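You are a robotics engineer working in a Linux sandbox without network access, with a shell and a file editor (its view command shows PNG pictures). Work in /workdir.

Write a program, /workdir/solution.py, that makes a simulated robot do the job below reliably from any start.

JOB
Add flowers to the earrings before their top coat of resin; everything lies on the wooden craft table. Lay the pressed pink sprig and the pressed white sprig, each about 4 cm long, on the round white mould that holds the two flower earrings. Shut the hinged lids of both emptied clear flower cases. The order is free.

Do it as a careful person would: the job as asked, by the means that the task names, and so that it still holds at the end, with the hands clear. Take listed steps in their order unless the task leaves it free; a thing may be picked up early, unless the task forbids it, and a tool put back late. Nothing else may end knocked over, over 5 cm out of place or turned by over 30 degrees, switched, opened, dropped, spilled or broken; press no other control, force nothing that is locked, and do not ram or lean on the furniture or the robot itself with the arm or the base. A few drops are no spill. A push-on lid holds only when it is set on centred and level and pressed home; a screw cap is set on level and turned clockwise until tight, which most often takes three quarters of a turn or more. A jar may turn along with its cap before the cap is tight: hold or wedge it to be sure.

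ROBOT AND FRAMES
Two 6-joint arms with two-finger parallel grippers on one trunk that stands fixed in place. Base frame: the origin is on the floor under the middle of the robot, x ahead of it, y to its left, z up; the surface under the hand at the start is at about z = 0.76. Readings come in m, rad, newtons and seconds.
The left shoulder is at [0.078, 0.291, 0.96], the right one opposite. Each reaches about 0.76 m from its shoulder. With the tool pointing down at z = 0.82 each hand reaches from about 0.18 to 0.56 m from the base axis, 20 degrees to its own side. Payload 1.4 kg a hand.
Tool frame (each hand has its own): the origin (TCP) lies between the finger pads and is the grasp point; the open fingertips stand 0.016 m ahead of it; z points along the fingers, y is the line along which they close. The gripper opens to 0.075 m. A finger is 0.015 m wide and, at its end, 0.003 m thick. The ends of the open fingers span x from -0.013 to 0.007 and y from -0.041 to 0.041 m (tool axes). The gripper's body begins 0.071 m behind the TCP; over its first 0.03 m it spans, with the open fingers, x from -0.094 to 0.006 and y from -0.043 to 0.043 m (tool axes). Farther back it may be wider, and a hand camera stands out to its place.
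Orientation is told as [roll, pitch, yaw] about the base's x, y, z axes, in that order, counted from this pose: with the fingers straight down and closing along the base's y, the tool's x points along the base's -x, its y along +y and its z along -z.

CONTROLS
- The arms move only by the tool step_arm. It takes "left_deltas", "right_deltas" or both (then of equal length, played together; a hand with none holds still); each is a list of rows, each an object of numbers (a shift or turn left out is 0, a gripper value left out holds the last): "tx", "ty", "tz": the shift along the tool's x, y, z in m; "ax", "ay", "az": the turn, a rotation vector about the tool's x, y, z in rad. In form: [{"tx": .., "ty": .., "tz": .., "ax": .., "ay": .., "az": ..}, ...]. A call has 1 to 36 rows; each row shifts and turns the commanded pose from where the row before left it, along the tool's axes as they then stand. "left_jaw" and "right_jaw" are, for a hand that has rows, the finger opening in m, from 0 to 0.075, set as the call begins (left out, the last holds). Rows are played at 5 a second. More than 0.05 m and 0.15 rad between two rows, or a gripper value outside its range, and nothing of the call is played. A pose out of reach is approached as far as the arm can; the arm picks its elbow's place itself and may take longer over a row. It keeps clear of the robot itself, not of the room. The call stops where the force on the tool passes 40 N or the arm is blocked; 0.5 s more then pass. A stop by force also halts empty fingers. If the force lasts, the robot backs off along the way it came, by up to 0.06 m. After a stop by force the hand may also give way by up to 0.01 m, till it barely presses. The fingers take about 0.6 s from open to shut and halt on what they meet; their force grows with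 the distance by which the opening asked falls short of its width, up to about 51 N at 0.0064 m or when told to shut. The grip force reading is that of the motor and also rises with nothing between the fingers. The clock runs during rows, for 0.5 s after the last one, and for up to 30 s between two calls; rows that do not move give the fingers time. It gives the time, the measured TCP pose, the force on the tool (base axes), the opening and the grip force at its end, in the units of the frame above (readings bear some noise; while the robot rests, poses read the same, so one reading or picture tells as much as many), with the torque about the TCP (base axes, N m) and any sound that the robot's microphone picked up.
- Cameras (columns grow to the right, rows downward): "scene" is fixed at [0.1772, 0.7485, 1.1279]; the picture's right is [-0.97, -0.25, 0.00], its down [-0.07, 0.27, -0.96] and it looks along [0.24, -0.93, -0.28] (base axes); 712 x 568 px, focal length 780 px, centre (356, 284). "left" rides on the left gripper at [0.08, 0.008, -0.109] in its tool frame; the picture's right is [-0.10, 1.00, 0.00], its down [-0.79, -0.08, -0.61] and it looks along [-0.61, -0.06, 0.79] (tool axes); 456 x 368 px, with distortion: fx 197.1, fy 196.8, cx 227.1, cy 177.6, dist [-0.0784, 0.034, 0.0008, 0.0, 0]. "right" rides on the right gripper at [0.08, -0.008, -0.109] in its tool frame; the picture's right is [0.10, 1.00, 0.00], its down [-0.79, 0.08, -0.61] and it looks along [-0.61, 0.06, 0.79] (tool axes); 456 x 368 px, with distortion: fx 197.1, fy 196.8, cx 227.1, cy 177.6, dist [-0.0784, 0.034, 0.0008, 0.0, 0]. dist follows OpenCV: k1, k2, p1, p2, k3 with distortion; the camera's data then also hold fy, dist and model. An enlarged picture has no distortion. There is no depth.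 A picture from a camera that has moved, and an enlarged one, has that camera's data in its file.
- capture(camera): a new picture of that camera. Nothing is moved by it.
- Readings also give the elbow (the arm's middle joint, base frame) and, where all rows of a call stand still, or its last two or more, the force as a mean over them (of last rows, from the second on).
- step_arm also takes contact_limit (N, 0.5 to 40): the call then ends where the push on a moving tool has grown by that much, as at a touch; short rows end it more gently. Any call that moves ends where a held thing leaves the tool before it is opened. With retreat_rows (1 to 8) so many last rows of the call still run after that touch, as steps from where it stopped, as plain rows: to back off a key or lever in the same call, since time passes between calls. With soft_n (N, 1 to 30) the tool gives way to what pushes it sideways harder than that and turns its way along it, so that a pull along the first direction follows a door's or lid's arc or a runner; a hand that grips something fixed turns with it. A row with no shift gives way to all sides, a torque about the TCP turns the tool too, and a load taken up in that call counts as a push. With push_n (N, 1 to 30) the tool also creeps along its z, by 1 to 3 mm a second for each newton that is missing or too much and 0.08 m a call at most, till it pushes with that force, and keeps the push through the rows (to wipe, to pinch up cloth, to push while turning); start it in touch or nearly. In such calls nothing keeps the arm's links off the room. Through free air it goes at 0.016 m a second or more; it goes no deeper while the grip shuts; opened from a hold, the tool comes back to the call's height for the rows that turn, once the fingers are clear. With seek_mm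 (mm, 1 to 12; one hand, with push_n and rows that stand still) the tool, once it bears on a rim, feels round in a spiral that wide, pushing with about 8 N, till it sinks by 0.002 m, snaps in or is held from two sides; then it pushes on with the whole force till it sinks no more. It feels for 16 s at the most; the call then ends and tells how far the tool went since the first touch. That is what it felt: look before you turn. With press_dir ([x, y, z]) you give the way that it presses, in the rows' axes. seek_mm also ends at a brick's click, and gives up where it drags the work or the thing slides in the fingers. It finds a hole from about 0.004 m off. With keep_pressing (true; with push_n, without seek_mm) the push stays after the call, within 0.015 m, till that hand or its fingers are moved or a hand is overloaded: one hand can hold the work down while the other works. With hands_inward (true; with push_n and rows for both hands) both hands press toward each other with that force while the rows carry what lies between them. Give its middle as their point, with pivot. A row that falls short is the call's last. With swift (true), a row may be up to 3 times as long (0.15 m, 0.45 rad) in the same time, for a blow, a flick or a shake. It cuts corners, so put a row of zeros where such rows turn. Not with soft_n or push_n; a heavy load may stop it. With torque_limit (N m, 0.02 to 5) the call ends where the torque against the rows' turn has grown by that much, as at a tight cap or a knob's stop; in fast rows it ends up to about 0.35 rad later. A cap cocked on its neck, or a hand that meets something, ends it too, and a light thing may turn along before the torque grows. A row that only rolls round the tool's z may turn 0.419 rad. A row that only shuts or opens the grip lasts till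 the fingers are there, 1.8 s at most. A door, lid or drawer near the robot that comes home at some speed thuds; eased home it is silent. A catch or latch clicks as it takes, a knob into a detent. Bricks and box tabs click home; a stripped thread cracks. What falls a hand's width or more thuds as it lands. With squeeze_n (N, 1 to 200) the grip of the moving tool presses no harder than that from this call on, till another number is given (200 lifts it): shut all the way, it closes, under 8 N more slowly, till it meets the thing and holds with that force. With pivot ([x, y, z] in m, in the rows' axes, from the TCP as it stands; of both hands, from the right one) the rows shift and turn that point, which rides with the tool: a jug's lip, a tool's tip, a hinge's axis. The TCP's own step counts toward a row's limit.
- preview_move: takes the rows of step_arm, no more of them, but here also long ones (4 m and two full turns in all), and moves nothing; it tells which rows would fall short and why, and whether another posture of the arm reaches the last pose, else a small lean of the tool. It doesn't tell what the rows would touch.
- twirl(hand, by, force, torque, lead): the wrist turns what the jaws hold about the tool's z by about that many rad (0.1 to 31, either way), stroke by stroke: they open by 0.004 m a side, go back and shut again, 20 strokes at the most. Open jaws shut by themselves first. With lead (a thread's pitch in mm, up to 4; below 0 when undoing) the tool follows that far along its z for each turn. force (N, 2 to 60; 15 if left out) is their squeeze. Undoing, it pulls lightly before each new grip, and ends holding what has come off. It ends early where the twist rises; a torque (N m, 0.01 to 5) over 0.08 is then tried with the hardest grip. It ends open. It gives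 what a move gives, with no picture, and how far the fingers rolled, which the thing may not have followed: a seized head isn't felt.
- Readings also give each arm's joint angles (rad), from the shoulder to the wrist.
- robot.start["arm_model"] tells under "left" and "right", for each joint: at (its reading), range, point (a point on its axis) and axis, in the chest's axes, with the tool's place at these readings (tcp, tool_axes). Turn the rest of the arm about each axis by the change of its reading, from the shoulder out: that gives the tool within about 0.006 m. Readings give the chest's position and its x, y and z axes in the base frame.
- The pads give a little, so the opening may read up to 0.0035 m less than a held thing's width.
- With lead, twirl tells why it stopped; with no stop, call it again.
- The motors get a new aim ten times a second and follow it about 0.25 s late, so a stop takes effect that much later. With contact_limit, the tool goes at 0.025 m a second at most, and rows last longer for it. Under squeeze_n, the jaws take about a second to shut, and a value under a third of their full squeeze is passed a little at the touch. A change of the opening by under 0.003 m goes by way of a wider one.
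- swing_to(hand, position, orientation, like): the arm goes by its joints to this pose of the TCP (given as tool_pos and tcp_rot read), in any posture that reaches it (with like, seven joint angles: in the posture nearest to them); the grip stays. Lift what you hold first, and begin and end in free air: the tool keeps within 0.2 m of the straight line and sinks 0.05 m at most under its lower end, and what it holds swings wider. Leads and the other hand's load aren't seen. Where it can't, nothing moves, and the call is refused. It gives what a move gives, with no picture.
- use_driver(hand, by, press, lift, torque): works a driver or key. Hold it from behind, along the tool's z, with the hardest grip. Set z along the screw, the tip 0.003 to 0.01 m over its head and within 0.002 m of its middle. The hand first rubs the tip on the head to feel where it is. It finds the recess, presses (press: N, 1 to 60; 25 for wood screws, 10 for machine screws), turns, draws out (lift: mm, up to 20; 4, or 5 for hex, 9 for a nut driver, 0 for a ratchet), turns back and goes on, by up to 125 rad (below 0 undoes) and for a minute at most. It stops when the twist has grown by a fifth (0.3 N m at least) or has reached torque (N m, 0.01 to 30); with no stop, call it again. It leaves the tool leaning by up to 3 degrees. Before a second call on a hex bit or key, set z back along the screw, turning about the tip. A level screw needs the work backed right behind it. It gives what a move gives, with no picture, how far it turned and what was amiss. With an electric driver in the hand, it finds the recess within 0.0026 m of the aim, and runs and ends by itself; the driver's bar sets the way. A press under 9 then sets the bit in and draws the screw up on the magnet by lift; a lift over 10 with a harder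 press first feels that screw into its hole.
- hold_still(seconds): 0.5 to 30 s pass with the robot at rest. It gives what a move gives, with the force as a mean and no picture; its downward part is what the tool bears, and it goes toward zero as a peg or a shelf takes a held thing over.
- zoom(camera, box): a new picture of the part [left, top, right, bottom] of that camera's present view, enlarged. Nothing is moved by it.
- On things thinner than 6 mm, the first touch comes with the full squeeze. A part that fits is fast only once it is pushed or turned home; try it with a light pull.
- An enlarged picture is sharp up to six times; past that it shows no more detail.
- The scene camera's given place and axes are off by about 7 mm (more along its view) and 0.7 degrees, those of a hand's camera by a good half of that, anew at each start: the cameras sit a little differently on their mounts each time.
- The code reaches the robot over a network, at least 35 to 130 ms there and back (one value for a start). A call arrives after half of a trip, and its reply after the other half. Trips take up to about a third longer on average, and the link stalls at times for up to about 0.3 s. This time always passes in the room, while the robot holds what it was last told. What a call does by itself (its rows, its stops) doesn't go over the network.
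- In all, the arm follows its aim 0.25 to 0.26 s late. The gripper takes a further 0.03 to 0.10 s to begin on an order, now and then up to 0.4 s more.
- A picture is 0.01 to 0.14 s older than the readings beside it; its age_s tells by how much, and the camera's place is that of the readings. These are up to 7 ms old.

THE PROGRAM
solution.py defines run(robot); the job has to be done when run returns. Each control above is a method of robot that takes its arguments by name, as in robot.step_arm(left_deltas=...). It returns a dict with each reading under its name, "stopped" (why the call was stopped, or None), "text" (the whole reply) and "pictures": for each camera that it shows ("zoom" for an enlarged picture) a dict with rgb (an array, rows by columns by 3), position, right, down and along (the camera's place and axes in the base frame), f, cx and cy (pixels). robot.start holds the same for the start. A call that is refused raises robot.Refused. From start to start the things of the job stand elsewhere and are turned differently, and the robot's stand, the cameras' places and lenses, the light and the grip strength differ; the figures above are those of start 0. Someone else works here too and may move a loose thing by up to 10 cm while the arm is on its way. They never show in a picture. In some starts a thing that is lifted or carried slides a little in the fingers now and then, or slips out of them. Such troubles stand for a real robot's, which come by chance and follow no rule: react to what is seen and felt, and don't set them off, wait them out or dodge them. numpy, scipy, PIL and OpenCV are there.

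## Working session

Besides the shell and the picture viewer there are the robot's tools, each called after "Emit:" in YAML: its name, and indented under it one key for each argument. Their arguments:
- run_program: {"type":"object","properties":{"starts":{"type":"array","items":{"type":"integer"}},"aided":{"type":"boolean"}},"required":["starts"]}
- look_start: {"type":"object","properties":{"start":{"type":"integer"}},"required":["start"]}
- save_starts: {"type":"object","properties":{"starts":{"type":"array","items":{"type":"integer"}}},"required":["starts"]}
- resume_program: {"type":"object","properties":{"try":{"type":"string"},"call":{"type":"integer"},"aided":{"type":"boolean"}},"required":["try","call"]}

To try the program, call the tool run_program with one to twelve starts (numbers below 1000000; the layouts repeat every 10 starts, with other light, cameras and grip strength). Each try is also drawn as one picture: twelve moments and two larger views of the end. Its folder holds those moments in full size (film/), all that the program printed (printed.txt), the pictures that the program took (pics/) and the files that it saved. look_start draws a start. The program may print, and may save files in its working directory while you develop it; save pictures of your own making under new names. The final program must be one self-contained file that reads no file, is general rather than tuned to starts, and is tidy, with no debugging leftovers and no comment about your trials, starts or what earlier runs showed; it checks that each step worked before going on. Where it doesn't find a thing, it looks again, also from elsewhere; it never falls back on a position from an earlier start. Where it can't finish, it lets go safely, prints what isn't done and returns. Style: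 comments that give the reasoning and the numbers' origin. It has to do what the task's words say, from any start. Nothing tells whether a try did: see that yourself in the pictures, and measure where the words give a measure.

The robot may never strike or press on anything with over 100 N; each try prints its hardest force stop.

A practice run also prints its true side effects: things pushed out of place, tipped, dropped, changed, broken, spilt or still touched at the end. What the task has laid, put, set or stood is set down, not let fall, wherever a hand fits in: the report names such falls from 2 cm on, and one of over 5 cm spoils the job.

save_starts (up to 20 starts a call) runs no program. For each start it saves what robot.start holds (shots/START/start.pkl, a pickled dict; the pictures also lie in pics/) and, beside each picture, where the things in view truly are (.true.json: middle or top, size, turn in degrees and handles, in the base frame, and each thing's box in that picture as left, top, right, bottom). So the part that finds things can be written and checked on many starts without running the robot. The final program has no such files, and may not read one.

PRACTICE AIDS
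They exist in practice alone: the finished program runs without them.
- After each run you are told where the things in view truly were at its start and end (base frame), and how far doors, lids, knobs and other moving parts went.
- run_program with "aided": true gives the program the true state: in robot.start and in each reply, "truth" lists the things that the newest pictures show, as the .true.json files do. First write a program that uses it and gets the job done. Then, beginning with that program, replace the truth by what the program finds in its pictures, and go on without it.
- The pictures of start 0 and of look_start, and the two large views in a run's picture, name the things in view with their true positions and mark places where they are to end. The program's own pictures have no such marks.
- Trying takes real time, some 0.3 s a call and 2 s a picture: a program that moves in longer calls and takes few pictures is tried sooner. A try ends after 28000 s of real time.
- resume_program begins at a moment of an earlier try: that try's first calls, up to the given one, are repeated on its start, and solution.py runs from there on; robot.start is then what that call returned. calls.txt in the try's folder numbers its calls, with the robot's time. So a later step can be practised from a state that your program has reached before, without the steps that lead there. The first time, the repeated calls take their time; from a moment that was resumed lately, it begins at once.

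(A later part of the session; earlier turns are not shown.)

View /workdir/pics/a.png

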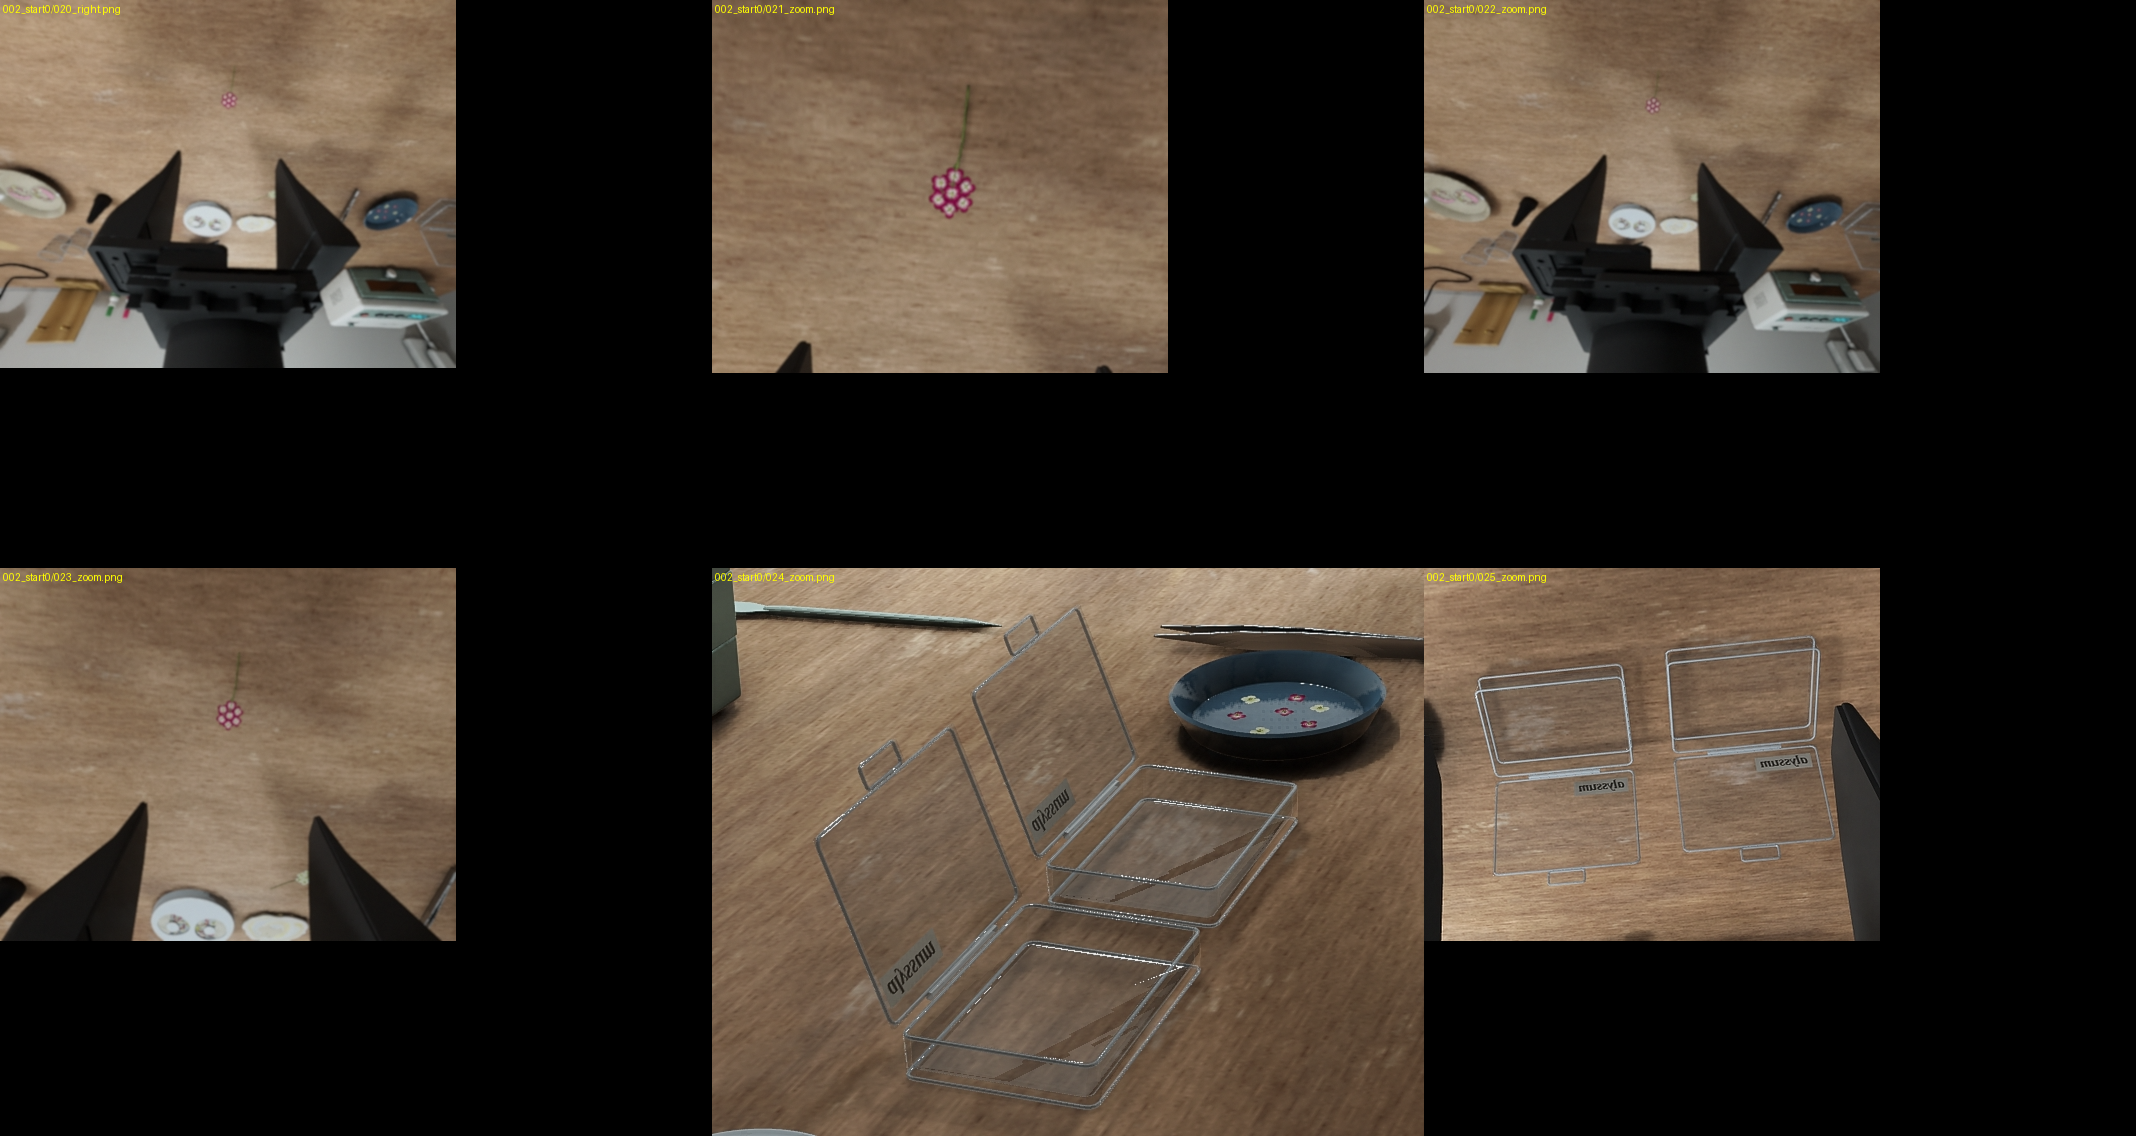

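```bash
cd /workdir; mkdir -p dev; cat > dev/lib0.py <<'E'
import numpy as np, pickle, time, cv2
from scipy.spatial.transform import Rotation as Ro
R0=np.diag([-1.,1,-1])
np.set_printoptions(precision=4,suppress=True,linewidth=200)
def rot(roll=0,pitch=0,yaw=0): return Ro.from_euler('xyz',[roll,pitch,yaw]).as_matrix()@R0
def pose(r,h): return np.array(r[h+'_tool_pos']), rot(*r[h+'_tcp_rot'])
def mkrows(p,R,p1,R1,step=0.03,ang=0.12):
    rv=Ro.from_matrix(R.T@R1).as_rotvec()
    n=int(max(1,np.ceil(np.linalg.norm(p1-p)/step),np.ceil(np.linalg.norm(rv)/ang)))
    out=[];Rc=R
    for i in range(n):
        t=Rc.T@(p1-p)/n;a=rv/n
        out.append(dict(tx=t[0],ty=t[1],tz=t[2],ax=a[0],ay=a[1],az=a[2]))
        Rc=Rc@Ro.from_rotvec(a).as_matrix()
    return out
LOG=[]
OUT=[]
def say(*a): OUT.append(' '.join(str(x) for x in a))
def done():
    pickle.dump(LOG,open('log.pkl','wb')); open('out.txt','w').write('\n'.join(OUT)+'\n')
class Arm:
    def __init__(s,robot,h):
        s.robot=robot;s.h=h;s.r=robot.start;s.p,s.R=pose(s.r,h)
    def step(s,rows,jaw=None,**k):
        k[s.h+'_deltas']=rows
        if jaw is not None:k[s.h+'_jaw']=jaw
        s.r=s.robot.step_arm(**k);return s.r
    def go(s,p,R=None,jaw=None,step=0.03,**k):
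        p=np.array(p,float);R=s.R if R is None else R
        r=s.step(mkrows(s.p,s.R,p,R,step),jaw,**k)
        s.p,s.R=p,R
        if r['stopped']: s.p,s.R=pose(r,s.h)
        return r
    def show(s,tag):
        r=s.r;h=s.h
        extra={k:v for k,v in r.items() if not k.startswith(('left_','right_','chest','right joints','left joints')) and k not in('text','truth','pictures','time_s','stopped')}
        say(tag,r['time_s'],'cmd',s.p,r[h+'_tool_pos'],r[h+'_tcp_rot'],'F',r.get(h+'_mean force',r[h+'_force']),'w',r[h+'_width'],r[h+'_grasp_force'],r['stopped'],extra or '')
    def pic(s,tag,cam=None,box=None):
        cam=cam or s.h
        c=s.robot.capture(camera=cam) if box is None else s.robot.zoom(camera=cam,box=[int(b) for b in box])
        p=list(c['pictures'].values())[0]
        LOG.append(dict(tag=tag,cam=cam,hand=s.h,pic=p,r={k:v for k,v in s.r.items() if k!='pictures'},truth=c.get('truth')))
        s.truth=c.get('truth')
        return p
    def scenezoom(s,tag,P,half=0.05):
        c=s.robot.start['pictures']['scene'] if 'scene' in s.robot.start.get('pictures',{}) else s.robot.capture(camera='scene')['pictures']['scene']
        d=np.array(P)-c['position'];z=d@c['along']
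        u=c['cx']+c['f']*(d@c['right'])/z;v=c['cy']+c['f']*(d@c['down'])/z;h=c['f']*half/z
        u=np.clip(u,h*1.25,712-h*1.25);v=np.clip(v,h,568-h)
        return s.pic(tag,'scene',[u-h*1.25,v-h,u+h*1.25,v+h])
E
cat > dev/e1.py <<'E'
def run(robot):
    a=Arm(robot,'right');b=Arm(robot,'left')
    LOG.append(dict(tag='start',r=robot.start))
    a.pic('ba')
    for p,e in [([0.33,-0.22,0.96],(0,0,0)),([0.40,-0.30,0.96],(0,0,0)),([0.40,-0.15,0.90],(0,0,0)),([0.33,-0.25,0.88],(0,0,0)),([0.33,-0.25,0.82],(0,0,0))]:
        a.go(p,rot(*e));a.show('go');a.pic('ba')
    a.scenezoom('f',a.p+[0.02,0,0.03],0.07)
    a.pic('tips',box=[150,100,310,228])
    a.go(a.p,jaw=0.03);a.step([{}]*3);a.show('jaw');a.pic('tips',box=[150,100,310,228])
    a.go(a.p,jaw=0.0);a.step([{}]*3);a.show('jaw');a.pic('tips',box=[150,100,310,228]);a.pic('closed')
    a.scenezoom('f',a.p+[0,0,0],0.035)
    a.go(a.p,rot(0,0,1.5));a.show('go');a.scenezoom('f',a.p+[0,0,0.03],0.07)
    a.go(a.p,jaw=0.075);a.step([{}]*3);a.pic('ba');a.scenezoom('f',a.p+[0,0,0.03],0.07)
    for p,e in [([0.33,-0.25,0.88],(0,0,1.5)),([0.33,-0.25,0.88],(0,0,0.7)),([0.33,-0.25,0.88],(0,0,-0.7)),([0.33,-0.25,0.88],(0,0,-1.5)),([0.33,-0.25,0.82],(0,0,-1.5)),([0.45,-0.25,0.86],(0,0,0)),([0.52,-0.25,0.86],(0,-0.2,0)),([0.27,-0.15,0.88],(0,0,0)),([0.35,-0.05,0.84],(0,0,0)),([0.35,-0.38,0.84],(0,0,0)),([0.4,-0.25,0.96],(0,0.4,0)),([0.33,-0.25,0.88],(0,0,0))]:
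        a.go(p,rot(*e));a.show('go');a.pic('ba')
    done()
E
cat dev/lib0.py dev/e1.py > solution.py
```

```text
(no output)
```

Emit:
run_program:
  starts: [10,3,0]
  aided: true

```text
start 10: the program ran to its end; ended at 43 s after 51 calls; force stops 0; side effects: none; picture: runs/003_start10/film.png
truly, at the start (base frame, m): pressed sprig middle [0.289, -0.282, 0.761], turned -4.0 degrees; round silicone mould middle [0.5, -0.3, 0.765], turned -90.0 degrees; pressed sprig middle [0.441, -0.214, 0.761], turned 122.0 degrees; pink flower case lid middle [0.49, 0.105, 0.803], turned to 110.0 degrees (shut 0.0, open 125.0); white flower case lid middle [0.485, 0.205, 0.803], turned to 110.0 degrees (shut 0.0, open 125.0); tweezers middle [0.47, -0.078, 0.764], turned 7.0 degrees; tweezer leaf middle [0.461, -0.074, 0.764], turned to -0.0 degrees (shut 0.0, open 5.0); white flower case middle [0.445, 0.205, 0.767], turned -90.0 degrees; flower dish middle [0.455, -0.005, 0.767], turned -90.0 degrees; pink flower case middle [0.45, 0.105, 0.767], turned -90.0 degrees; agate palette middle [0.507, -0.219, 0.763], turned -90.0 degrees; flower earring middle [0.505, -0.282, 0.769], turned -90.0 degrees; teardrop mould middle [0.48, 0.31, 0.764], turned -90.0 degrees; flower earring middle [0.502, -0.318, 0.769], turned -90.0 degrees; nozzle collar middle [0.565, -0.301, 0.779], turned 48.0 degrees; silicone spatula middle [0.581, 0.317, 0.764], turned -20.0 degrees
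truly, at the end (base frame, m): pressed sprig middle [0.289, -0.282, 0.761], turned -4.0 degrees; round silicone mould middle [0.5, -0.3, 0.765], turned -90.0 degrees; pressed sprig middle [0.441, -0.214, 0.761], turned 122.0 degrees; pink flower case lid middle [0.49, 0.105, 0.803], turned to 110.0 degrees (shut 0.0, open 125.0); white flower case lid middle [0.485, 0.205, 0.803], turned to 110.0 degrees (shut 0.0, open 125.0); flower earring middle [0.502, -0.318, 0.769], turned -90.0 degrees; flower earring middle [0.505, -0.282, 0.769], turned -90.0 degrees; agate palette middle [0.507, -0.219, 0.763], turned -90.0 degrees; pointed cap middle [0.47, -0.465, 0.784], turned -90.0 degrees; nozzle collar middle [0.565, -0.301, 0.779], turned 48.0 degrees; tweezers middle [0.47, -0.078, 0.764], turned 7.0 degrees; tweezer leaf middle [0.461, -0.074, 0.764], turned to -0.0 degrees (shut 0.0, open 5.0); white flower case middle [0.445, 0.205, 0.767], turned -90.0 degrees; pink flower case middle [0.45, 0.105, 0.767], turned -90.0 degrees; resin bottle middle [0.618, -0.348, 0.78], turned 48.0 degrees; finished ring middle [0.465, -0.557, 0.765], turned -70.0 degrees
truly, parts that move: pink flower case lid turns from 0 (shut) to 125 (open) degrees: 110 at the start, 110 to 110 on the way, 110 at the end; white flower case lid turns from 0 (shut) to 125 (open) degrees: 110 at the start, 110 to 110 on the way, 110 at the end; tweezer leaf turns from 0 (shut) to 5 (open) degrees: -0 at the start, -0 to -0 on the way, -0 at the end

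start 3: the program ran to its end; ended at 42 s after 51 calls; force stops 0; side effects: none; picture: runs/003_start3/film.png
truly, at the start (base frame, m): pressed sprig middle [0.384, -0.294, 0.761], turned 103.0 degrees; round silicone mould middle [0.5, -0.35, 0.765], turned -90.0 degrees; pressed sprig middle [0.271, -0.189, 0.761], turned 137.0 degrees; pink flower case lid middle [0.49, 0.055, 0.803], turned to 110.0 degrees (shut 0.0, open 125.0); white flower case lid middle [0.485, 0.155, 0.803], turned to 110.0 degrees (shut 0.0, open 125.0); pink flower case middle [0.45, 0.055, 0.767], turned -90.0 degrees; white flower case middle [0.445, 0.155, 0.767], turned -90.0 degrees; flower dish middle [0.455, -0.055, 0.767], turned -90.0 degrees; tweezer leaf middle [0.461, -0.124, 0.764], turned to -0.0 degrees (shut 0.0, open 5.0); tweezers middle [0.47, -0.128, 0.764], turned 7.0 degrees; teardrop mould middle [0.48, 0.26, 0.764], turned -90.0 degrees; agate palette middle [0.507, -0.269, 0.763], turned -90.0 degrees; flower earring middle [0.505, -0.332, 0.769], turned -90.0 degrees; silicone spatula middle [0.581, 0.267, 0.764], turned -20.0 degrees; flower earring middle [0.502, -0.368, 0.769], turned -90.0 degrees; thirty second key middle [0.698, 0.082, 0.847], slid to -0.0 (shut 0.0, open 0.002)
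truly, at the end (base frame, m): pressed sprig middle [0.384, -0.294, 0.761], turned 103.0 degrees; round silicone mould middle [0.5, -0.35, 0.765], turned -90.0 degrees; pressed sprig middle [0.271, -0.189, 0.761], turned 137.0 degrees; pink flower case lid middle [0.49, 0.055, 0.803], turned to 110.0 degrees (shut 0.0, open 125.0); white flower case lid middle [0.485, 0.155, 0.803], turned to 110.0 degrees (shut 0.0, open 125.0); agate palette middle [0.507, -0.269, 0.763], turned -90.0 degrees; flower earring middle [0.505, -0.332, 0.769], turned -90.0 degrees; flower earring middle [0.502, -0.368, 0.769], turned -90.0 degrees; tweezers middle [0.47, -0.128, 0.764], turned 7.0 degrees; tweezer leaf middle [0.461, -0.124, 0.764], turned to -0.0 degrees (shut 0.0, open 5.0); pink flower case middle [0.45, 0.055, 0.767], turned -90.0 degrees; white flower case middle [0.445, 0.155, 0.767], turned -90.0 degrees; dried floret middle [0.456, -0.039, 0.764], turned -90.0 degrees; dried floret middle [0.442, -0.064, 0.764], turned -90.0 degrees; nozzle collar middle [0.565, -0.351, 0.779], turned 48.0 degrees; flower dish middle [0.455, -0.055, 0.767], turned -90.0 degrees
truly, parts that move: pink flower case lid turns from 0 (shut) to 125 (open) degrees: 110 at the start, 110 to 110 on the way, 110 at the end; white flower case lid turns from 0 (shut) to 125 (open) degrees: 110 at the start, 110 to 110 on the way, 110 at the end; tweezer leaf turns from 0 (shut) to 5 (open) degrees: -0 at the start, -0 to -0 on the way, -0 at the end; thirty second key slides from 0 (shut) to 2 (open) mm: -0 at the start, -0 to -0 on the way, -0 at the end

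start 0: the program ran to its end; ended at 44 s after 51 calls; force stops 0; side effects: none; picture: runs/003_start0/film.png
truly, at the start (base frame, m): pressed sprig middle [0.289, -0.282, 0.761], turned -4.0 degrees; round silicone mould middle [0.5, -0.3, 0.765], turned -90.0 degrees; pressed sprig middle [0.441, -0.214, 0.761], turned 122.0 degrees; pink flower case lid middle [0.49, 0.105, 0.803], turned to 110.0 degrees (shut 0.0, open 125.0); white flower case lid middle [0.485, 0.205, 0.803], turned to 110.0 degrees (shut 0.0, open 125.0); tweezers middle [0.47, -0.078, 0.764], turned 7.0 degrees; tweezer leaf middle [0.461, -0.074, 0.764], turned to -0.0 degrees (shut 0.0, open 5.0); flower dish middle [0.455, -0.005, 0.767], turned -90.0 degrees; white flower case middle [0.445, 0.205, 0.767], turned -90.0 degrees; pink flower case middle [0.45, 0.105, 0.767], turned -90.0 degrees; agate palette middle [0.507, -0.219, 0.763], turned -90.0 degrees; flower earring middle [0.505, -0.282, 0.769], turned -90.0 degrees; teardrop mould middle [0.48, 0.31, 0.764], turned -90.0 degrees; flower earring middle [0.502, -0.318, 0.769], turned -90.0 degrees; nozzle collar middle [0.565, -0.301, 0.779], turned 48.0 degrees; silicone spatula middle [0.581, 0.317, 0.764], turned -20.0 degrees
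truly, at the end (base frame, m): pressed sprig middle [0.289, -0.282, 0.761], turned -4.0 degrees; round silicone mould middle [0.5, -0.3, 0.765], turned -90.0 degrees; pressed sprig middle [0.441, -0.214, 0.761], turned 122.0 degrees; pink flower case lid middle [0.49, 0.105, 0.803], turned to 110.0 degrees (shut 0.0, open 125.0); white flower case lid middle [0.485, 0.205, 0.803], turned to 110.0 degrees (shut 0.0, open 125.0); flower earring middle [0.502, -0.318, 0.769], turned -90.0 degrees; flower earring middle [0.505, -0.282, 0.769], turned -90.0 degrees; agate palette middle [0.507, -0.219, 0.763], turned -90.0 degrees; pointed cap middle [0.47, -0.465, 0.784], turned -90.0 degrees; nozzle collar middle [0.565, -0.301, 0.779], turned 48.0 degrees; tweezers middle [0.47, -0.078, 0.764], turned 7.0 degrees; tweezer leaf middle [0.461, -0.074, 0.764], turned to -0.0 degrees (shut 0.0, open 5.0); white flower case middle [0.445, 0.205, 0.767], turned -90.0 degrees; pink flower case middle [0.45, 0.105, 0.767], turned -90.0 degrees; resin bottle middle [0.618, -0.348, 0.78], turned 48.0 degrees; finished ring middle [0.465, -0.557, 0.765], turned -70.0 degrees
truly, parts that move: pink flower case lid turns from 0 (shut) to 125 (open) degrees: 110 at the start, 110 to 110 on the way, 110 at the end; white flower case lid turns from 0 (shut) to 125 (open) degrees: 110 at the start, 110 to 110 on the way, 110 at the end; tweezer leaf turns from 0 (shut) to 5 (open) degrees: -0 at the start, -0 to -0 on the way, -0 at the end
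```

```bash
cd /workdir; cat > dev/view.py <<'E'
import sys,pickle,numpy as np
from PIL import Image, ImageDraw
def sheet(ims,labels,out,cols=3,scale=1.0):
    ims=[Image.fromarray(np.asarray(i).astype(np.uint8)).convert('RGB') for i in ims]
    w=int(max(i.width for i in ims)*scale);h=int(max(i.height for i in ims)*scale)
    rows=(len(ims)+cols-1)//cols
    S=Image.new('RGB',(w*min(cols,len(ims)),h*rows))
    for k,(i,f) in enumerate(zip(ims,labels)):
        i=i.resize((int(i.width*scale),int(i.height*scale)),Image.LANCZOS)
        ImageDraw.Draw(i).text((3,3),str(f),fill=(255,255,0))
        S.paste(i,(w*(k%cols),h*(k//cols)))
    S.save(out)
if __name__=='__main__':
    tags=sys.argv[1].split(',');cols=int(sys.argv[2]);sc=float(sys.argv[3])
    ims=[];lab=[]
    for d in sys.argv[4:]:
        for i,e in enumerate(pickle.load(open(d+'/log.pkl','rb'))):
            if 'pic' in e and (e['tag'] in tags or tags==['all']): ims.append(e['pic']['rgb']);lab.append(f"{d.split('/')[1]} {i} {e['tag']}")
    sheet(ims,lab,'/workdir/pics/a.png',cols,sc)
E
python3 dev/view.py f,tips,closed 4 0.7 runs/003_start10; cat runs/003_start10/out.txt
```

```text
go 1.4 cmd [ 0.33 -0.22  0.96] [0.3298, -0.2203, 0.959] [-0.003, 0.011, 0.0] F [4.0, 2.6, 2.1] w 0.075 0.1 None 
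go 2.9 cmd [ 0.4  -0.3   0.96] [0.3981, -0.2996, 0.9608] [-0.005, -0.004, 0.0] F [-6.9, 0.7, -2.6] w 0.075 0.0 None 
go 4.7 cmd [ 0.4  -0.15  0.9 ] [0.3975, -0.1509, 0.9021] [0.003, 0.004, 0.005] F [-6.7, -2.8, -1.4] w 0.075 0.0 None 
go 6.3 cmd [ 0.33 -0.25  0.88] [0.3301, -0.2491, 0.8782] [-0.002, 0.011, 0.0] F [4.5, 2.3, 0.2] w 0.075 0.0 None 
go 7.6 cmd [ 0.33 -0.25  0.82] [0.3321, -0.2499, 0.8221] [0.0, -0.007, 0.002] F [0.0, 0.3, 1.3] w 0.075 0.0 None 
jaw 10.1 cmd [ 0.33 -0.25  0.82] [0.332, -0.2497, 0.8221] [0.0, -0.007, 0.002] F [-0.58, 0.31, 1.61] w 0.0303 0.1 None 
jaw 12.3 cmd [ 0.33 -0.25  0.82] [0.3319, -0.2499, 0.822] [0.0, -0.007, 0.002] F [-0.12, 0.37, 1.52] w 0.0001 37.9 None 
go 15.7 cmd [ 0.33 -0.25  0.82] [0.3287, -0.2506, 0.8181] [0.014, 0.003, 1.494] F [4.0, -0.7, -1.5] w 0.0001 38.1 None 
go 19.4 cmd [ 0.33 -0.25  0.88] [0.3274, -0.2507, 0.8759] [0.012, 0.003, 1.498] F [-0.3, -0.6, -1.9] w 0.0746 0.0 None 
go 21.4 cmd [ 0.33 -0.25  0.88] [0.3281, -0.2491, 0.8804] [-0.002, -0.002, 0.709] F [-1.7, -0.1, -0.3] w 0.0746 0.1 None 
go 24.5 cmd [ 0.33 -0.25  0.88] [0.3299, -0.2493, 0.8784] [-0.005, 0.007, -0.689] F [5.0, 1.2, -0.5] w 0.0746 0.1 None 
go 26.5 cmd [ 0.33 -0.25  0.88] [0.3313, -0.2488, 0.8791] [-0.005, 0.0, -1.489] F [1.9, 0.7, 0.5] w 0.0746 0.0 None 
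go 27.8 cmd [ 0.33 -0.25  0.82] [0.3308, -0.2492, 0.8236] [0.004, 0.0, -1.487] F [1.1, 1.1, 2.6] w 0.0746 0.1 None 
go 31.0 cmd [ 0.45 -0.25  0.86] [0.4494, -0.2512, 0.862] [0.002, -0.002, -0.009] F [-5.6, -0.8, -0.1] w 0.0746 0.0 None 
go 32.2 cmd [ 0.52 -0.25  0.86] [0.5167, -0.2486, 0.8635] [0.007, -0.195, -0.006] F [-6.1, -0.3, -0.5] w 0.0746 0.1 None 
go 34.6 cmd [ 0.27 -0.15  0.88] [0.2727, -0.151, 0.8789] [0.0, 0.0, -0.002] F [-2.4, -1.5, -1.1] w 0.0746 0.1 None 
go 36.3 cmd [ 0.35 -0.05  0.84] [0.3507, -0.0513, 0.8425] [0.005, -0.005, 0.002] F [-4.9, -4.5, -0.8] w 0.0746 0.1 None 
go 39.3 cmd [ 0.35 -0.38  0.84] [0.3496, -0.3814, 0.841] [-0.01, -0.005, -0.004] F [-5.9, 1.3, -0.6] w 0.0746 0.0 None 
go 41.1 cmd [ 0.4  -0.25  0.96] [0.3856, -0.289, 0.9282] [0.0, 0.274, 0.005] F [-5.0, -0.5, -1.2] w 0.0746 0.1 None {'right hand out of reach, approached as far as the arm can': 'row 6 (row 6: joint 4 at its end (1 is at the shoulder); short by 0.025 m and 0.052 rad)'}
go 42.6 cmd [ 0.33 -0.25  0.88] [0.3264, -0.287, 0.8385] [0.002, -0.11, 0.007] F [4.9, -0.3, -0.1] w 0.0746 0.0 None 
```

View /workdir/pics/a.png

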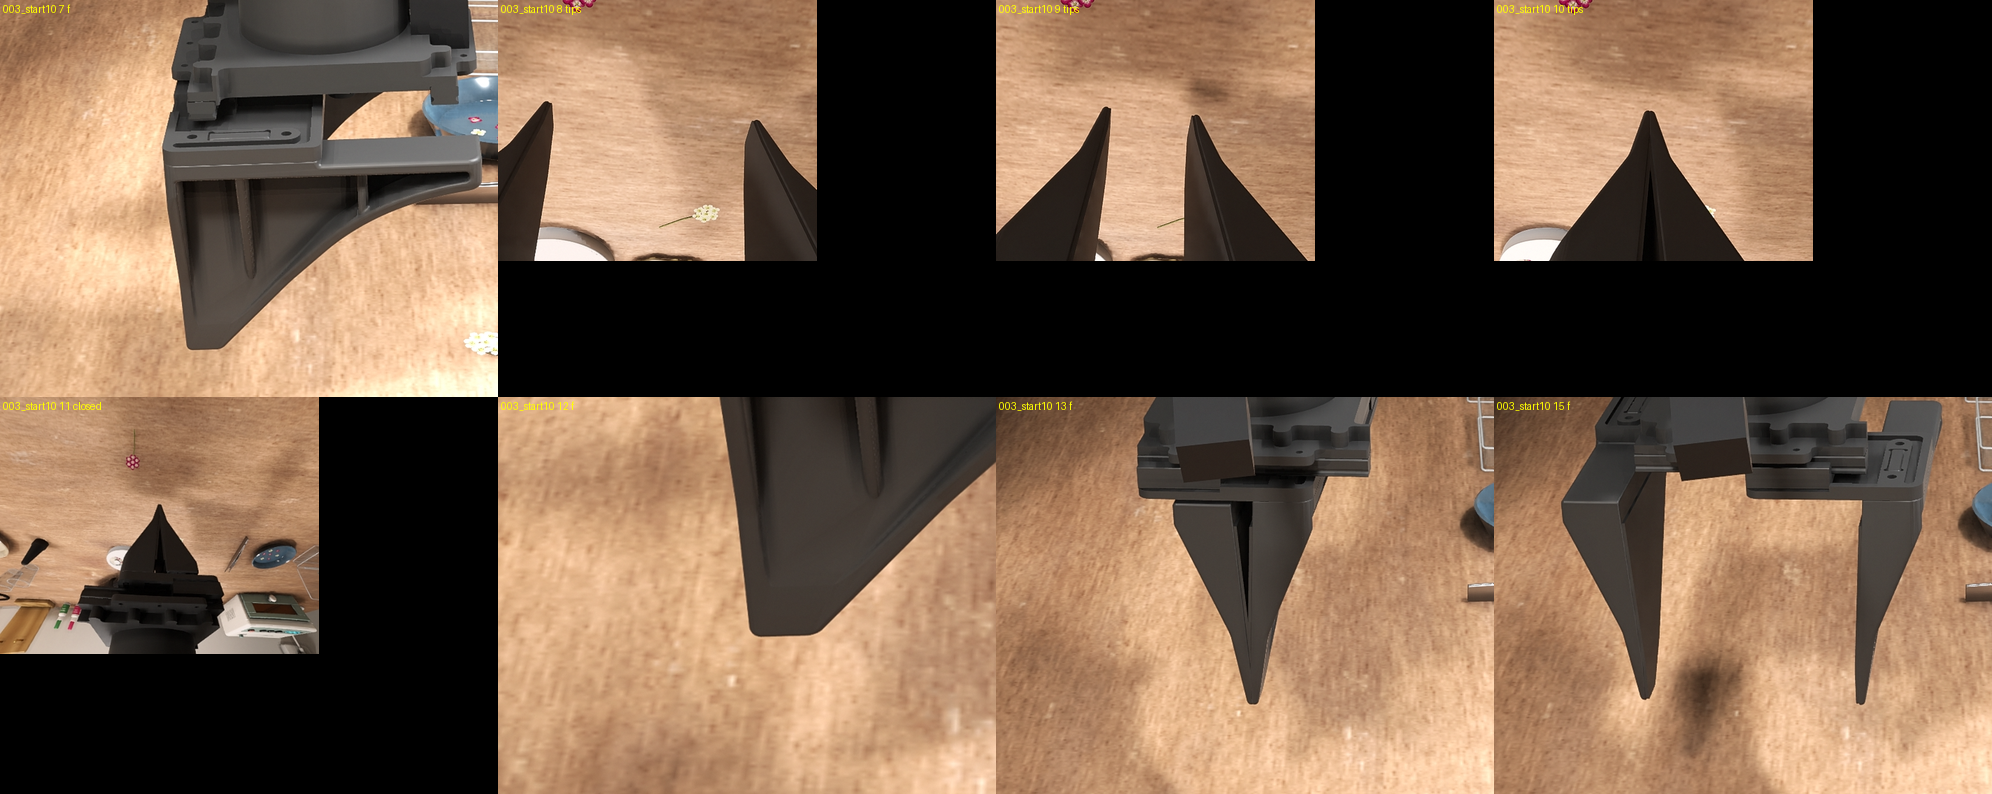

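```bash
cd /workdir; cat > dev/ba0.py <<'E'
import sys,pickle,numpy as np,cv2,time
sys.path.insert(0,'dev')
from lib0 import *
from view import sheet
from scipy.optimize import least_squares
ZT=0.76
class View:
    def __init__(s,p):
        s.rgb=p['rgb'];s.f=p['f'];s.fy=p.get('fy',p['f']);s.cx=p['cx'];s.cy=p['cy'];s.dist=np.array(p.get('dist',np.zeros(5)),float)
        s.C=np.array(p['position']);M=np.stack([p['right'],p['down'],p['along']],1);u,_,vt=np.linalg.svd(M);s.R=u@vt
    def proj(s,P):
        q=(P-s.C)@s.R;z=np.maximum(q[...,2],1e-4);x=q[...,0]/z;y=q[...,1]/z
        x=np.clip(x,-3,3);y=np.clip(y,-3,3)
        k1,k2,p1,p2,k3=s.dist;r2=x*x+y*y;g=1+r2*(k1+r2*(k2+r2*k3))
        return np.stack([s.cx+s.f*(x*g+2*p1*x*y+p2*(r2+2*x*x)),s.cy+s.fy*(y*g+p1*(r2+2*y*y)+2*p2*x*y)],-1)
    def ray(s,uv):
        K=np.array([[s.f,0,s.cx],[0,s.fy,s.cy],[0,0,1]])
        n=cv2.undistortPointsIter(np.array(uv,float).reshape(-1,1,2),K,s.dist,None,None,(3,30,1e-6)).reshape(-1,2)
        return np.c_[n,np.ones(len(n))]
    def ortho(s,x0,y0,nx,ny,res,z=ZT,img=None):
        X,Y=np.meshgrid(x0+res*np.arange(nx),y0+res*np.arange(ny),indexing='ij')
        uv=s.proj(np.stack([X,Y,np.full_like(X,z)],-1)).astype(np.float32)
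        return cv2.remap(s.rgb if img is None else img,uv[...,0],uv[...,1],cv2.INTER_LINEAR)
def hit(C,R,rays,z=ZT):
    d=rays@R.T;return C+d*((z-C[2])/d[:,2])[:,None]
def feats(v,res=0.001):
    c=hit(v.C,v.R,v.ray([[228,80]]))[0];h=v.C[2]-ZT;n=int(2*h/res)
    x0,y0=c[0]-h,c[1]-h
    g=cv2.cvtColor(v.rgb,cv2.COLOR_RGB2GRAY).astype(np.float32)
    m=np.zeros(g.shape,np.uint8);m[4:140,4:-4]=255
    g=np.log(g+10);g=g-cv2.GaussianBlur(g,(0,0),8)
    o=v.ortho(x0,y0,n,n,res,img=g);mm=v.ortho(x0,y0,n,n,res,img=m)
    X=x0+res*np.arange(n);mm[(X<0.21)|(X>0.41)]=0 if h>0.27 else mm[(X<0.21)|(X>0.41)]
    o=np.clip(128+o*700,0,255).astype(np.uint8)
    k,d=cv2.SIFT_create(3000,contrastThreshold=0.02,edgeThreshold=15).detectAndCompute(o,(mm>250).astype(np.uint8))
    P=np.array([[x0+res*q.pt[1],y0+res*q.pt[0],ZT] for q in k])
    return P,d,o
def solve(d,ret=False):
    L=[e for e in pickle.load(open(d+'/log.pkl','rb')) if e['tag']=='ba']
    V=[View(e['pic']) for e in L];F=[feats(v) for v in V]
    pairs=[]
    for i in range(len(V)):
        for j in range(i):
            if len(F[i][0])<5 or len(F[j][0])<5: continue
            m=[a for a,b in cv2.BFMatcher().knnMatch(F[i][1],F[j][1],k=2) if a.distance<0.8*b.distance]
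            if len(m)<10: continue
            A=F[i][0][[a.queryIdx for a in m]];B=F[j][0][[a.trainIdx for a in m]]
            k=np.linalg.norm(A-B,axis=1)<0.06;A=A[k];B=B[k]
            if len(A)<10: continue
            H,k=cv2.findHomography(A[:,:2]*1000,B[:,:2]*1000,cv2.RANSAC,2.0)
            if H is None: continue
            k=k.ravel()>0
            if k.sum()<10: continue
            pairs.append((i,j,(A[k]-V[i].C)@V[i].R,(B[k]-V[j].C)@V[j].R))
    cnt=np.zeros(len(V),int)
    for i,j,a,b in pairs: cnt[i]+=len(a);cnt[j]+=len(a)
    pairs=[(i,j,a[::max(1,len(a)//60)],b[::max(1,len(a)//60)]) for i,j,a,b in pairs]
    def poses(x):
        x=x.reshape(-1,6);return [(v.C+t[:3],Ro.from_rotvec(t[3:]).as_matrix()@v.R) for v,t in zip(V,x)]
    def res(x):
        Q=poses(x);o=[]
        for i,j,a,b in pairs:
            h=(Q[i][0][2]+Q[j][0][2])/2-ZT
            o.append(((hit(*Q[i],a)-hit(*Q[j],b))[:,:2]/h*197/0.5).ravel())
        o.append((x.reshape(-1,6)/[0.03,0.03,0.03,0.3,0.3,0.3]).ravel())
        return np.concatenate(o)
    s=least_squares(res,np.zeros(6*len(V)),loss='soft_l1',x_scale=0.01)
    print(d,'rms px',np.sqrt(np.mean(s.fun**2))*0.5)
    Q=poses(s.x)
    if ret: return L,V,Q,cnt
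    for e,v,q,t,c in zip(L,V,Q,s.x.reshape(-1,6),cnt):
        p,R=pose(e['r'],'right');dR=Ro.from_rotvec(t[3:]).as_matrix()
        tcp=q[0]+dR@(p-v.C)
        print(c,p.round(2),np.round(e['r']['right_tcp_rot'],1),'dTCP',((tcp-p)*1000).round(1),'rot base',np.degrees(t[3:]).round(1),'tool',np.degrees(R.T@t[3:]).round(1))
if __name__=='__main__':
    for d in sys.argv[1:]: solve(d)
E
time python3 dev/ba0.py runs/003_start10 runs/003_start3 runs/003_start0
```

```text
runs/003_start10 rms px 0.2686602932929306
3488 [ 0.31 -0.13  1.  ] [0. 0. 0.] dTCP [8.9 4.6 3.7] rot base [ 0.5 -2.9 -2.3] tool [-0.5 -2.9  2.3]
5630 [ 0.33 -0.22  0.96] [-0.  0.  0.] dTCP [ 6.  -0.1  3.8] rot base [ 0.1 -3.  -2.2] tool [-0.1 -3.   2.2]
4219 [ 0.4  -0.3   0.96] [-0. -0.  0.] dTCP [ 3.5 -6.1  3.7] rot base [-0.2 -3.1 -2.2] tool [ 0.2 -3.1  2.2]
3517 [ 0.4  -0.15  0.9 ] [0. 0. 0.] dTCP [ 9.5 -2.2  2.8] rot base [ 0.3 -2.9 -2.4] tool [-0.3 -3.   2.3]
5261 [ 0.33 -0.25  0.88] [-0.  0.  0.] dTCP [ 4.9 -1.4  2.7] rot base [ 0.  -3.  -2.1] tool [-0.1 -3.   2.1]
2814 [ 0.33 -0.25  0.82] [ 0. -0.  0.] dTCP [ 5.2 -1.7  1.9] rot base [ 0.  -3.1 -2.1] tool [-0.  -3.1  2.1]
1880 [ 0.33 -0.25  0.82] [0.  0.  1.5] dTCP [ 5.1 -1.7  3.5] rot base [ 0.6 -2.6 -2.5] tool [ 2.6 -0.8  2.5]
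3235 [ 0.33 -0.25  0.88] [0.  0.  1.5] dTCP [ 4.8 -1.9  4.1] rot base [ 0.8 -2.7 -2.4] tool [ 2.6 -1.   2.4]
4002 [ 0.33 -0.25  0.88] [-0.  -0.   0.7] dTCP [ 4.4 -0.6  3.1] rot base [ 0.4 -3.  -2.1] tool [ 1.6 -2.5  2.1]
3989 [ 0.33 -0.25  0.88] [-0.   0.  -0.7] dTCP [ 5.1 -2.   2.9] rot base [-0.2 -3.  -2. ] tool [-1.7 -2.4  2. ]
3100 [ 0.33 -0.25  0.88] [-0.   0.  -1.5] dTCP [ 5.4 -2.6  4.1] rot base [-0.5 -2.9 -2.1] tool [-2.8 -0.8  2.1]
1599 [ 0.33 -0.25  0.82] [ 0.   0.  -1.5] dTCP [ 5.6 -2.5  3.5] rot base [-0.6 -2.9 -2.1] tool [-2.8 -0.8  2.1]
1656 [ 0.45 -0.25  0.86] [ 0. -0. -0.] dTCP [ 6.2 -8.3  2.5] rot base [-0.  -3.  -2.5] tool [ 0.  -3.   2.5]
251 [ 0.52 -0.25  0.86] [ 0.  -0.2 -0. ] dTCP [ 6.2 -8.5  4.6] rot base [ 0.  -2.9 -2.3] tool [ 0.4 -2.9  2.2]
3512 [ 0.27 -0.15  0.88] [ 0.  0. -0.] dTCP [8.5 4.1 2. ] rot base [ 0.5 -3.1 -2.3] tool [-0.6 -3.1  2.3]
1971 [ 0.35 -0.05  0.84] [ 0. -0.  0.] dTCP [13.5  2.1  0.6] rot base [ 0.5 -2.9 -2.4] tool [-0.5 -2.9  2.4]
2684 [ 0.35 -0.38  0.84] [-0. -0. -0.] dTCP [ 0.1 -6.5  1.6] rot base [-0.4 -2.9 -2.2] tool [ 0.4 -2.9  2.2]
5502 [ 0.39 -0.29  0.93] [0.  0.3 0. ] dTCP [ 4.9 -6.7 -0.3] rot base [-0.1 -3.4 -2.3] tool [-0.5 -3.4  2.2]
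3470 [ 0.33 -0.29  0.84] [ 0.  -0.1  0. ] dTCP [ 3.5 -3.4  3.5] rot base [-0.  -3.  -2.4] tool [ 0.3 -3.   2.3]
runs/003_start3 rms px 0.28615825026811936
3600 [ 0.31 -0.13  0.99] [0. 0. 0.] dTCP [ 3.6 -7.9 -3.6] rot base [-1.5  2.1 -3. ] tool [1.5 2.  3. ]
5682 [ 0.33 -0.22  0.96] [ 0.  0. -0.] dTCP [-2.1 -3.7 -2.3] rot base [-0.5  2.2 -3. ] tool [0.5 2.2 3. ]
4838 [ 0.4  -0.3   0.96] [ 0. -0. -0.] dTCP [-7.  -1.4 -2.1] rot base [ 0.2  2.1 -3. ] tool [-0.2  2.   3. ]
4044 [ 0.4  -0.15  0.9 ] [0. 0. 0.] dTCP [ -0.6 -10.8  -0.5] rot base [-0.9  2.3 -3.1] tool [0.9 2.2 3.1]
5789 [ 0.33 -0.25  0.88] [ 0.  0. -0.] dTCP [-3.2 -2.  -0.3] rot base [-0.3  2.3 -2.9] tool [0.2 2.3 2.9]
3621 [ 0.33 -0.25  0.82] [ 0. -0. -0.] dTCP [-3.4 -2.1  1.5] rot base [-0.2  2.2 -2.9] tool [0.3 2.2 2.9]
2343 [ 0.33 -0.25  0.82] [0.  0.  1.5] dTCP [-5.3  0.5 -0.1] rot base [-0.3  2.2 -3.2] tool [-2.2  0.5  3.2]
3558 [ 0.33 -0.25  0.88] [0.  0.  1.5] dTCP [-5.   1.  -1.7] rot base [-0.4  2.2 -3.1] tool [-2.2  0.5  3.1]
4296 [ 0.33 -0.25  0.88] [ 0.  -0.   0.7] dTCP [-3.3  0.4 -0.7] rot base [-0.4  2.2 -2.8] tool [-1.1  1.9  2.8]
4249 [ 0.33 -0.25  0.88] [-0.   0.  -0.7] dTCP [-5.2 -3.  -0.7] rot base [-0.1  2.3 -2.8] tool [1.5 1.8 2.8]
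3099 [ 0.33 -0.25  0.88] [-0.   0.  -1.5] dTCP [-8.9 -2.9 -1.8] rot base [ 0.   2.4 -2.9] tool [2.4 0.2 2.9]
1682 [ 0.33 -0.25  0.82] [ 0.   0.  -1.5] dTCP [-8.5 -3.2  0. ] rot base [-0.1  2.4 -2.9] tool [2.4 0.1 2.9]
1560 [ 0.45 -0.25  0.86] [ 0. -0. -0.] dTCP [-6.3 -7.9  0. ] rot base [-0.1  2.2 -3.3] tool [0.2 2.2 3.3]
221 [ 0.52 -0.25  0.86] [ 0.  -0.2 -0. ] dTCP [-11.1  -8.4  -0.8] rot base [ 0.2  2.3 -2.9] tool [0.4 2.2 2.8]
4082 [ 0.27 -0.15  0.88] [-0. -0.  0.] dTCP [ 3.7 -7.2 -0.7] rot base [-1.4  1.7 -3. ] tool [1.4 1.8 3. ]
2318 [ 0.35 -0.05  0.84] [ 0. -0.  0.] dTCP [  6.7 -14.9  -0.6] rot base [-1.7  1.8 -3.1] tool [1.8 1.8 3.1]
3522 [ 0.35 -0.38  0.84] [-0. -0.  0.] dTCP [-7.4  5.1  0.5] rot base [ 0.8  2.  -3. ] tool [-0.8  2.1  3. ]
6047 [ 0.39 -0.29  0.93] [-0.   0.3  0. ] dTCP [-3.6 -3.  -0.5] rot base [-0.1  2.  -3.1] tool [-0.8  2.   3. ]
3597 [ 0.33 -0.28  0.84] [ 0.  -0.1  0. ] dTCP [-5.6 -0.6 -0. ] rot base [ 0.2  2.3 -3.1] tool [0.1 2.3 3.1]
runs/003_start0 rms px 0.3455219562573395
2767 [ 0.31 -0.12  0.99] [0. 0. 0.] dTCP [7.4 0.9 1.3] rot base [ 0.5 -2.3 -2.1] tool [-0.5 -2.3  2.1]
4576 [ 0.33 -0.22  0.96] [-0.  0. -0.] dTCP [ 4.7 -1.   1.8] rot base [ 0.1 -2.4 -2. ] tool [-0.1 -2.4  2. ]
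3671 [ 0.4  -0.3   0.96] [-0. -0. -0.] dTCP [ 1.7 -4.3  1.9] rot base [-0.2 -2.5 -2. ] tool [ 0.2 -2.5  2. ]
2691 [ 0.4  -0.15  0.9 ] [-0.  0.  0.] dTCP [ 6.2 -3.9  2.3] rot base [ 0.2 -2.4 -2.1] tool [-0.2 -2.4  2.1]
4753 [ 0.33 -0.25  0.88] [-0.  0. -0.] dTCP [ 4.3 -1.5  2.7] rot base [-0.1 -2.4 -1.9] tool [ 0.  -2.4  1.9]
2809 [ 0.33 -0.25  0.82] [-0. -0. -0.] dTCP [ 4.9 -1.6  3.5] rot base [-0.  -2.5 -1.9] tool [ 0.  -2.4  1.9]
2055 [ 0.33 -0.25  0.82] [0.  0.  1.5] dTCP [ 8.3 -1.8  4.8] rot base [-0.1 -2.5 -2.2] tool [ 2.5 -0.1  2.3]
2838 [ 0.33 -0.25  0.88] [0.  0.  1.5] dTCP [ 7.9 -1.2  4.1] rot base [-0.1 -2.5 -2.1] tool [ 2.5 -0.1  2.1]
3392 [ 0.33 -0.25  0.88] [-0.  -0.   0.7] dTCP [ 5.5 -1.2  3.2] rot base [-0.  -2.4 -1.8] tool [ 1.6 -1.8  1.8]
3081 [ 0.33 -0.25  0.88] [-0.   0.  -0.7] dTCP [ 3.5 -0.7  3.1] rot base [-0.1 -2.7 -1.8] tool [-1.7 -2.1  1.8]
2663 [ 0.33 -0.25  0.88] [-0.  -0.  -1.5] dTCP [4.3 0.5 4.2] rot base [-0.1 -2.9 -1.8] tool [-2.8 -0.3  1.8]
1395 [ 0.33 -0.25  0.82] [ 0.  -0.  -1.5] dTCP [4.2 0.5 4.8] rot base [-0.1 -2.9 -1.9] tool [-2.9 -0.3  1.9]
1147 [ 0.45 -0.25  0.86] [ 0. -0. -0.] dTCP [ 3.  -6.6  3. ] rot base [-0.  -2.5 -2.3] tool [ 0.  -2.5  2.3]
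143 [ 0.52 -0.25  0.86] [ 0.  -0.2 -0. ] dTCP [ 0.5 -5.9  4.3] rot base [ 0.  -2.5 -2. ] tool [ 0.4 -2.5  2. ]
2953 [ 0.27 -0.15  0.88] [ 0. -0.  0.] dTCP [8.  0.5 2.2] rot base [ 0.5 -2.4 -2.1] tool [-0.5 -2.5  2.1]
1514 [ 0.35 -0.05  0.84] [ 0. -0.  0.] dTCP [ 9.4 -2.6  2.4] rot base [ 0.6 -2.3 -2.2] tool [-0.6 -2.3  2.2]
2534 [ 0.35 -0.38  0.84] [-0. -0. -0.] dTCP [ 0.7 -3.4  2.8] rot base [-0.5 -2.2 -1.9] tool [ 0.5 -2.2  1.9]
4807 [ 0.38 -0.29  0.93] [0.  0.3 0. ] dTCP [ 4.8 -5.5 -0.8] rot base [-0.2 -2.8 -1.8] tool [-0.3 -2.8  1.8]
3365 [ 0.33 -0.29  0.84] [ 0.  -0.1 -0. ] dTCP [ 3.7 -2.7  4.5] rot base [-0.  -2.4 -2.1] tool [ 0.2 -2.4  2.1]
real	1m36.227s
user	1m52.636s
sys	0m1.367s
```

```bash
cd /workdir; cat > dev/t1.py <<'E'
import sys;sys.path.insert(0,'dev')
from ba0 import *
def tri(obs):
    A=np.zeros((3,3));b=np.zeros(3)
    for s,uv in obs:
        v=View(pickle.load(open(f'shots/{s}/start.pkl','rb'))['pictures']['scene'])
        d=v.R@v.ray([uv])[0];d/=np.linalg.norm(d);M=np.eye(3)-np.outer(d,d);A+=M;b+=M@v.C
    return np.linalg.solve(A,b)
print(tri([(9,(237,223)),(10,(245,180)),(3,(228,225)),(11,(357,148)),(8,(53,252))]))
v=View(pickle.load(open(f'shots/7/start.pkl','rb'))['pictures']['scene'])
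print(hit(v.C,v.R,v.ray([(267,198),(710,355)]),0.893))
# fingertips
out=[]
for s in range(20):
    d=pickle.load(open(f'shots/{s}/start.pkl','rb'))
    for h in ['left','right']:
        v=View(d['pictures'][h]);p,R=pose(d,h)
        g=v.rgb.max(2)
        m=(g<60).astype(np.uint8)
        n,l=cv2.connectedComponents(cv2.morphologyEx(m,cv2.MORPH_OPEN,np.ones((3,3))))
        m=l==l[330,228]
        t=[]
        for a,b in((160,205),(255,305)):
            ys,xs=np.nonzero(m[130:,a:b]);y=ys.min();t.append((a+xs[ys<=y+1].mean(),130+y-0.5))
        r=v.ray(t)@v.R.T@R;C=R.T@(v.C-p)
        P=C+r*((0.016-C[2])/r[:,2])[:,None]
        out.append(np.r_[P[:,:2].ravel()*1000,np.ravel(t)])
out=np.array(out);print(np.median(out[::2],0),np.median(out[1::2],0));print(out.std(0));print(out[:12].round(1))
E
python3 dev/t1.py
```

```text
[0.1636 0.3981 0.8664]
[[ 0.2388 -0.315   0.893 ]
 [ 0.224   0.3413  0.893 ]]
[  6.9123 -40.2868   6.7493  39.6105 173.     156.5    280.2857 147.5   ] [  3.6159 -39.8692   3.3881  38.9385 173.8571 152.5    278.8889 161.    ]
[3.5749 3.1751 3.3063 2.6793 4.2492 4.7539 3.3337 6.769 ]
[[  9.3 -38.5  -1.3  42.7 172.9 154.5 282.3 157.5]
 [  2.7 -36.1   3.3  40.9 178.  151.5 280.8 159.5]
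 [ 14.3 -47.5   7.1  40.2 160.8 148.5 281.8 146.5]
 [  6.9 -39.9   7.5  37.  174.2 148.5 278.3 156.5]
 [  6.9 -45.5   7.4  36.1 166.7 157.5 276.3 147.5]
 [  3.5 -43.9   3.5  39.  167.7 152.5 278.  161.5]
 [  4.5 -41.2   4.5  40.8 171.  159.5 280.3 150.5]
 [  7.1 -38.3   5.8  41.6 176.7 146.5 284.3 157.5]
 [  1.5 -40.1   2.1  45.9 174.5 162.5 288.3 152.5]
 [ -2.5 -41.8  -3.8  38.5 172.7 157.5 277.  167.5]
 [  2.  -38.7   3.2  40.1 175.5 161.5 280.  151.5]
 [  4.2 -39.9   5.2  38.9 174.2 149.5 280.3 157.5]]
```

```bash
cd /workdir; cat > dev/t2.py <<'E'
import sys;sys.path.insert(0,'dev')
from ba0 import *
for s,uv in [(0,[(572,252),(565,566)]),(7,[(267,198),(710,355)]),(9,[(237,223)]),(3,[(228,225),(219,440)]),(2,[(388,197),(30,358)])]:
    v=View(pickle.load(open(f'shots/{s}/start.pkl','rb'))['pictures']['scene'])
    for z in (0.84,0.855): print(s,z,hit(v.C,v.R,v.ray(uv),z)[:,:2].ravel())
E
python3 dev/t2.py
```

```text
0 0.84 [ 0.1522 -0.4818  0.1587  0.3323]
0 0.855 [ 0.1535 -0.4177  0.1597  0.3539]
7 0.84 [ 0.1338 -0.4852  0.1161  0.3002]
7 0.855 [ 0.1635 -0.437   0.1467  0.3118]
9 0.84 [0.1384 0.5608]
9 0.855 [0.1528 0.4673]
3 0.84 [ 0.1594  0.4781  0.1656 -0.4079]
3 0.855 [ 0.1613  0.4002  0.1671 -0.437 ]
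2 0.84 [ 0.1693  0.306   0.1296 -0.3997]
2 0.855 [ 0.1943  0.2499  0.1566 -0.4197]
```

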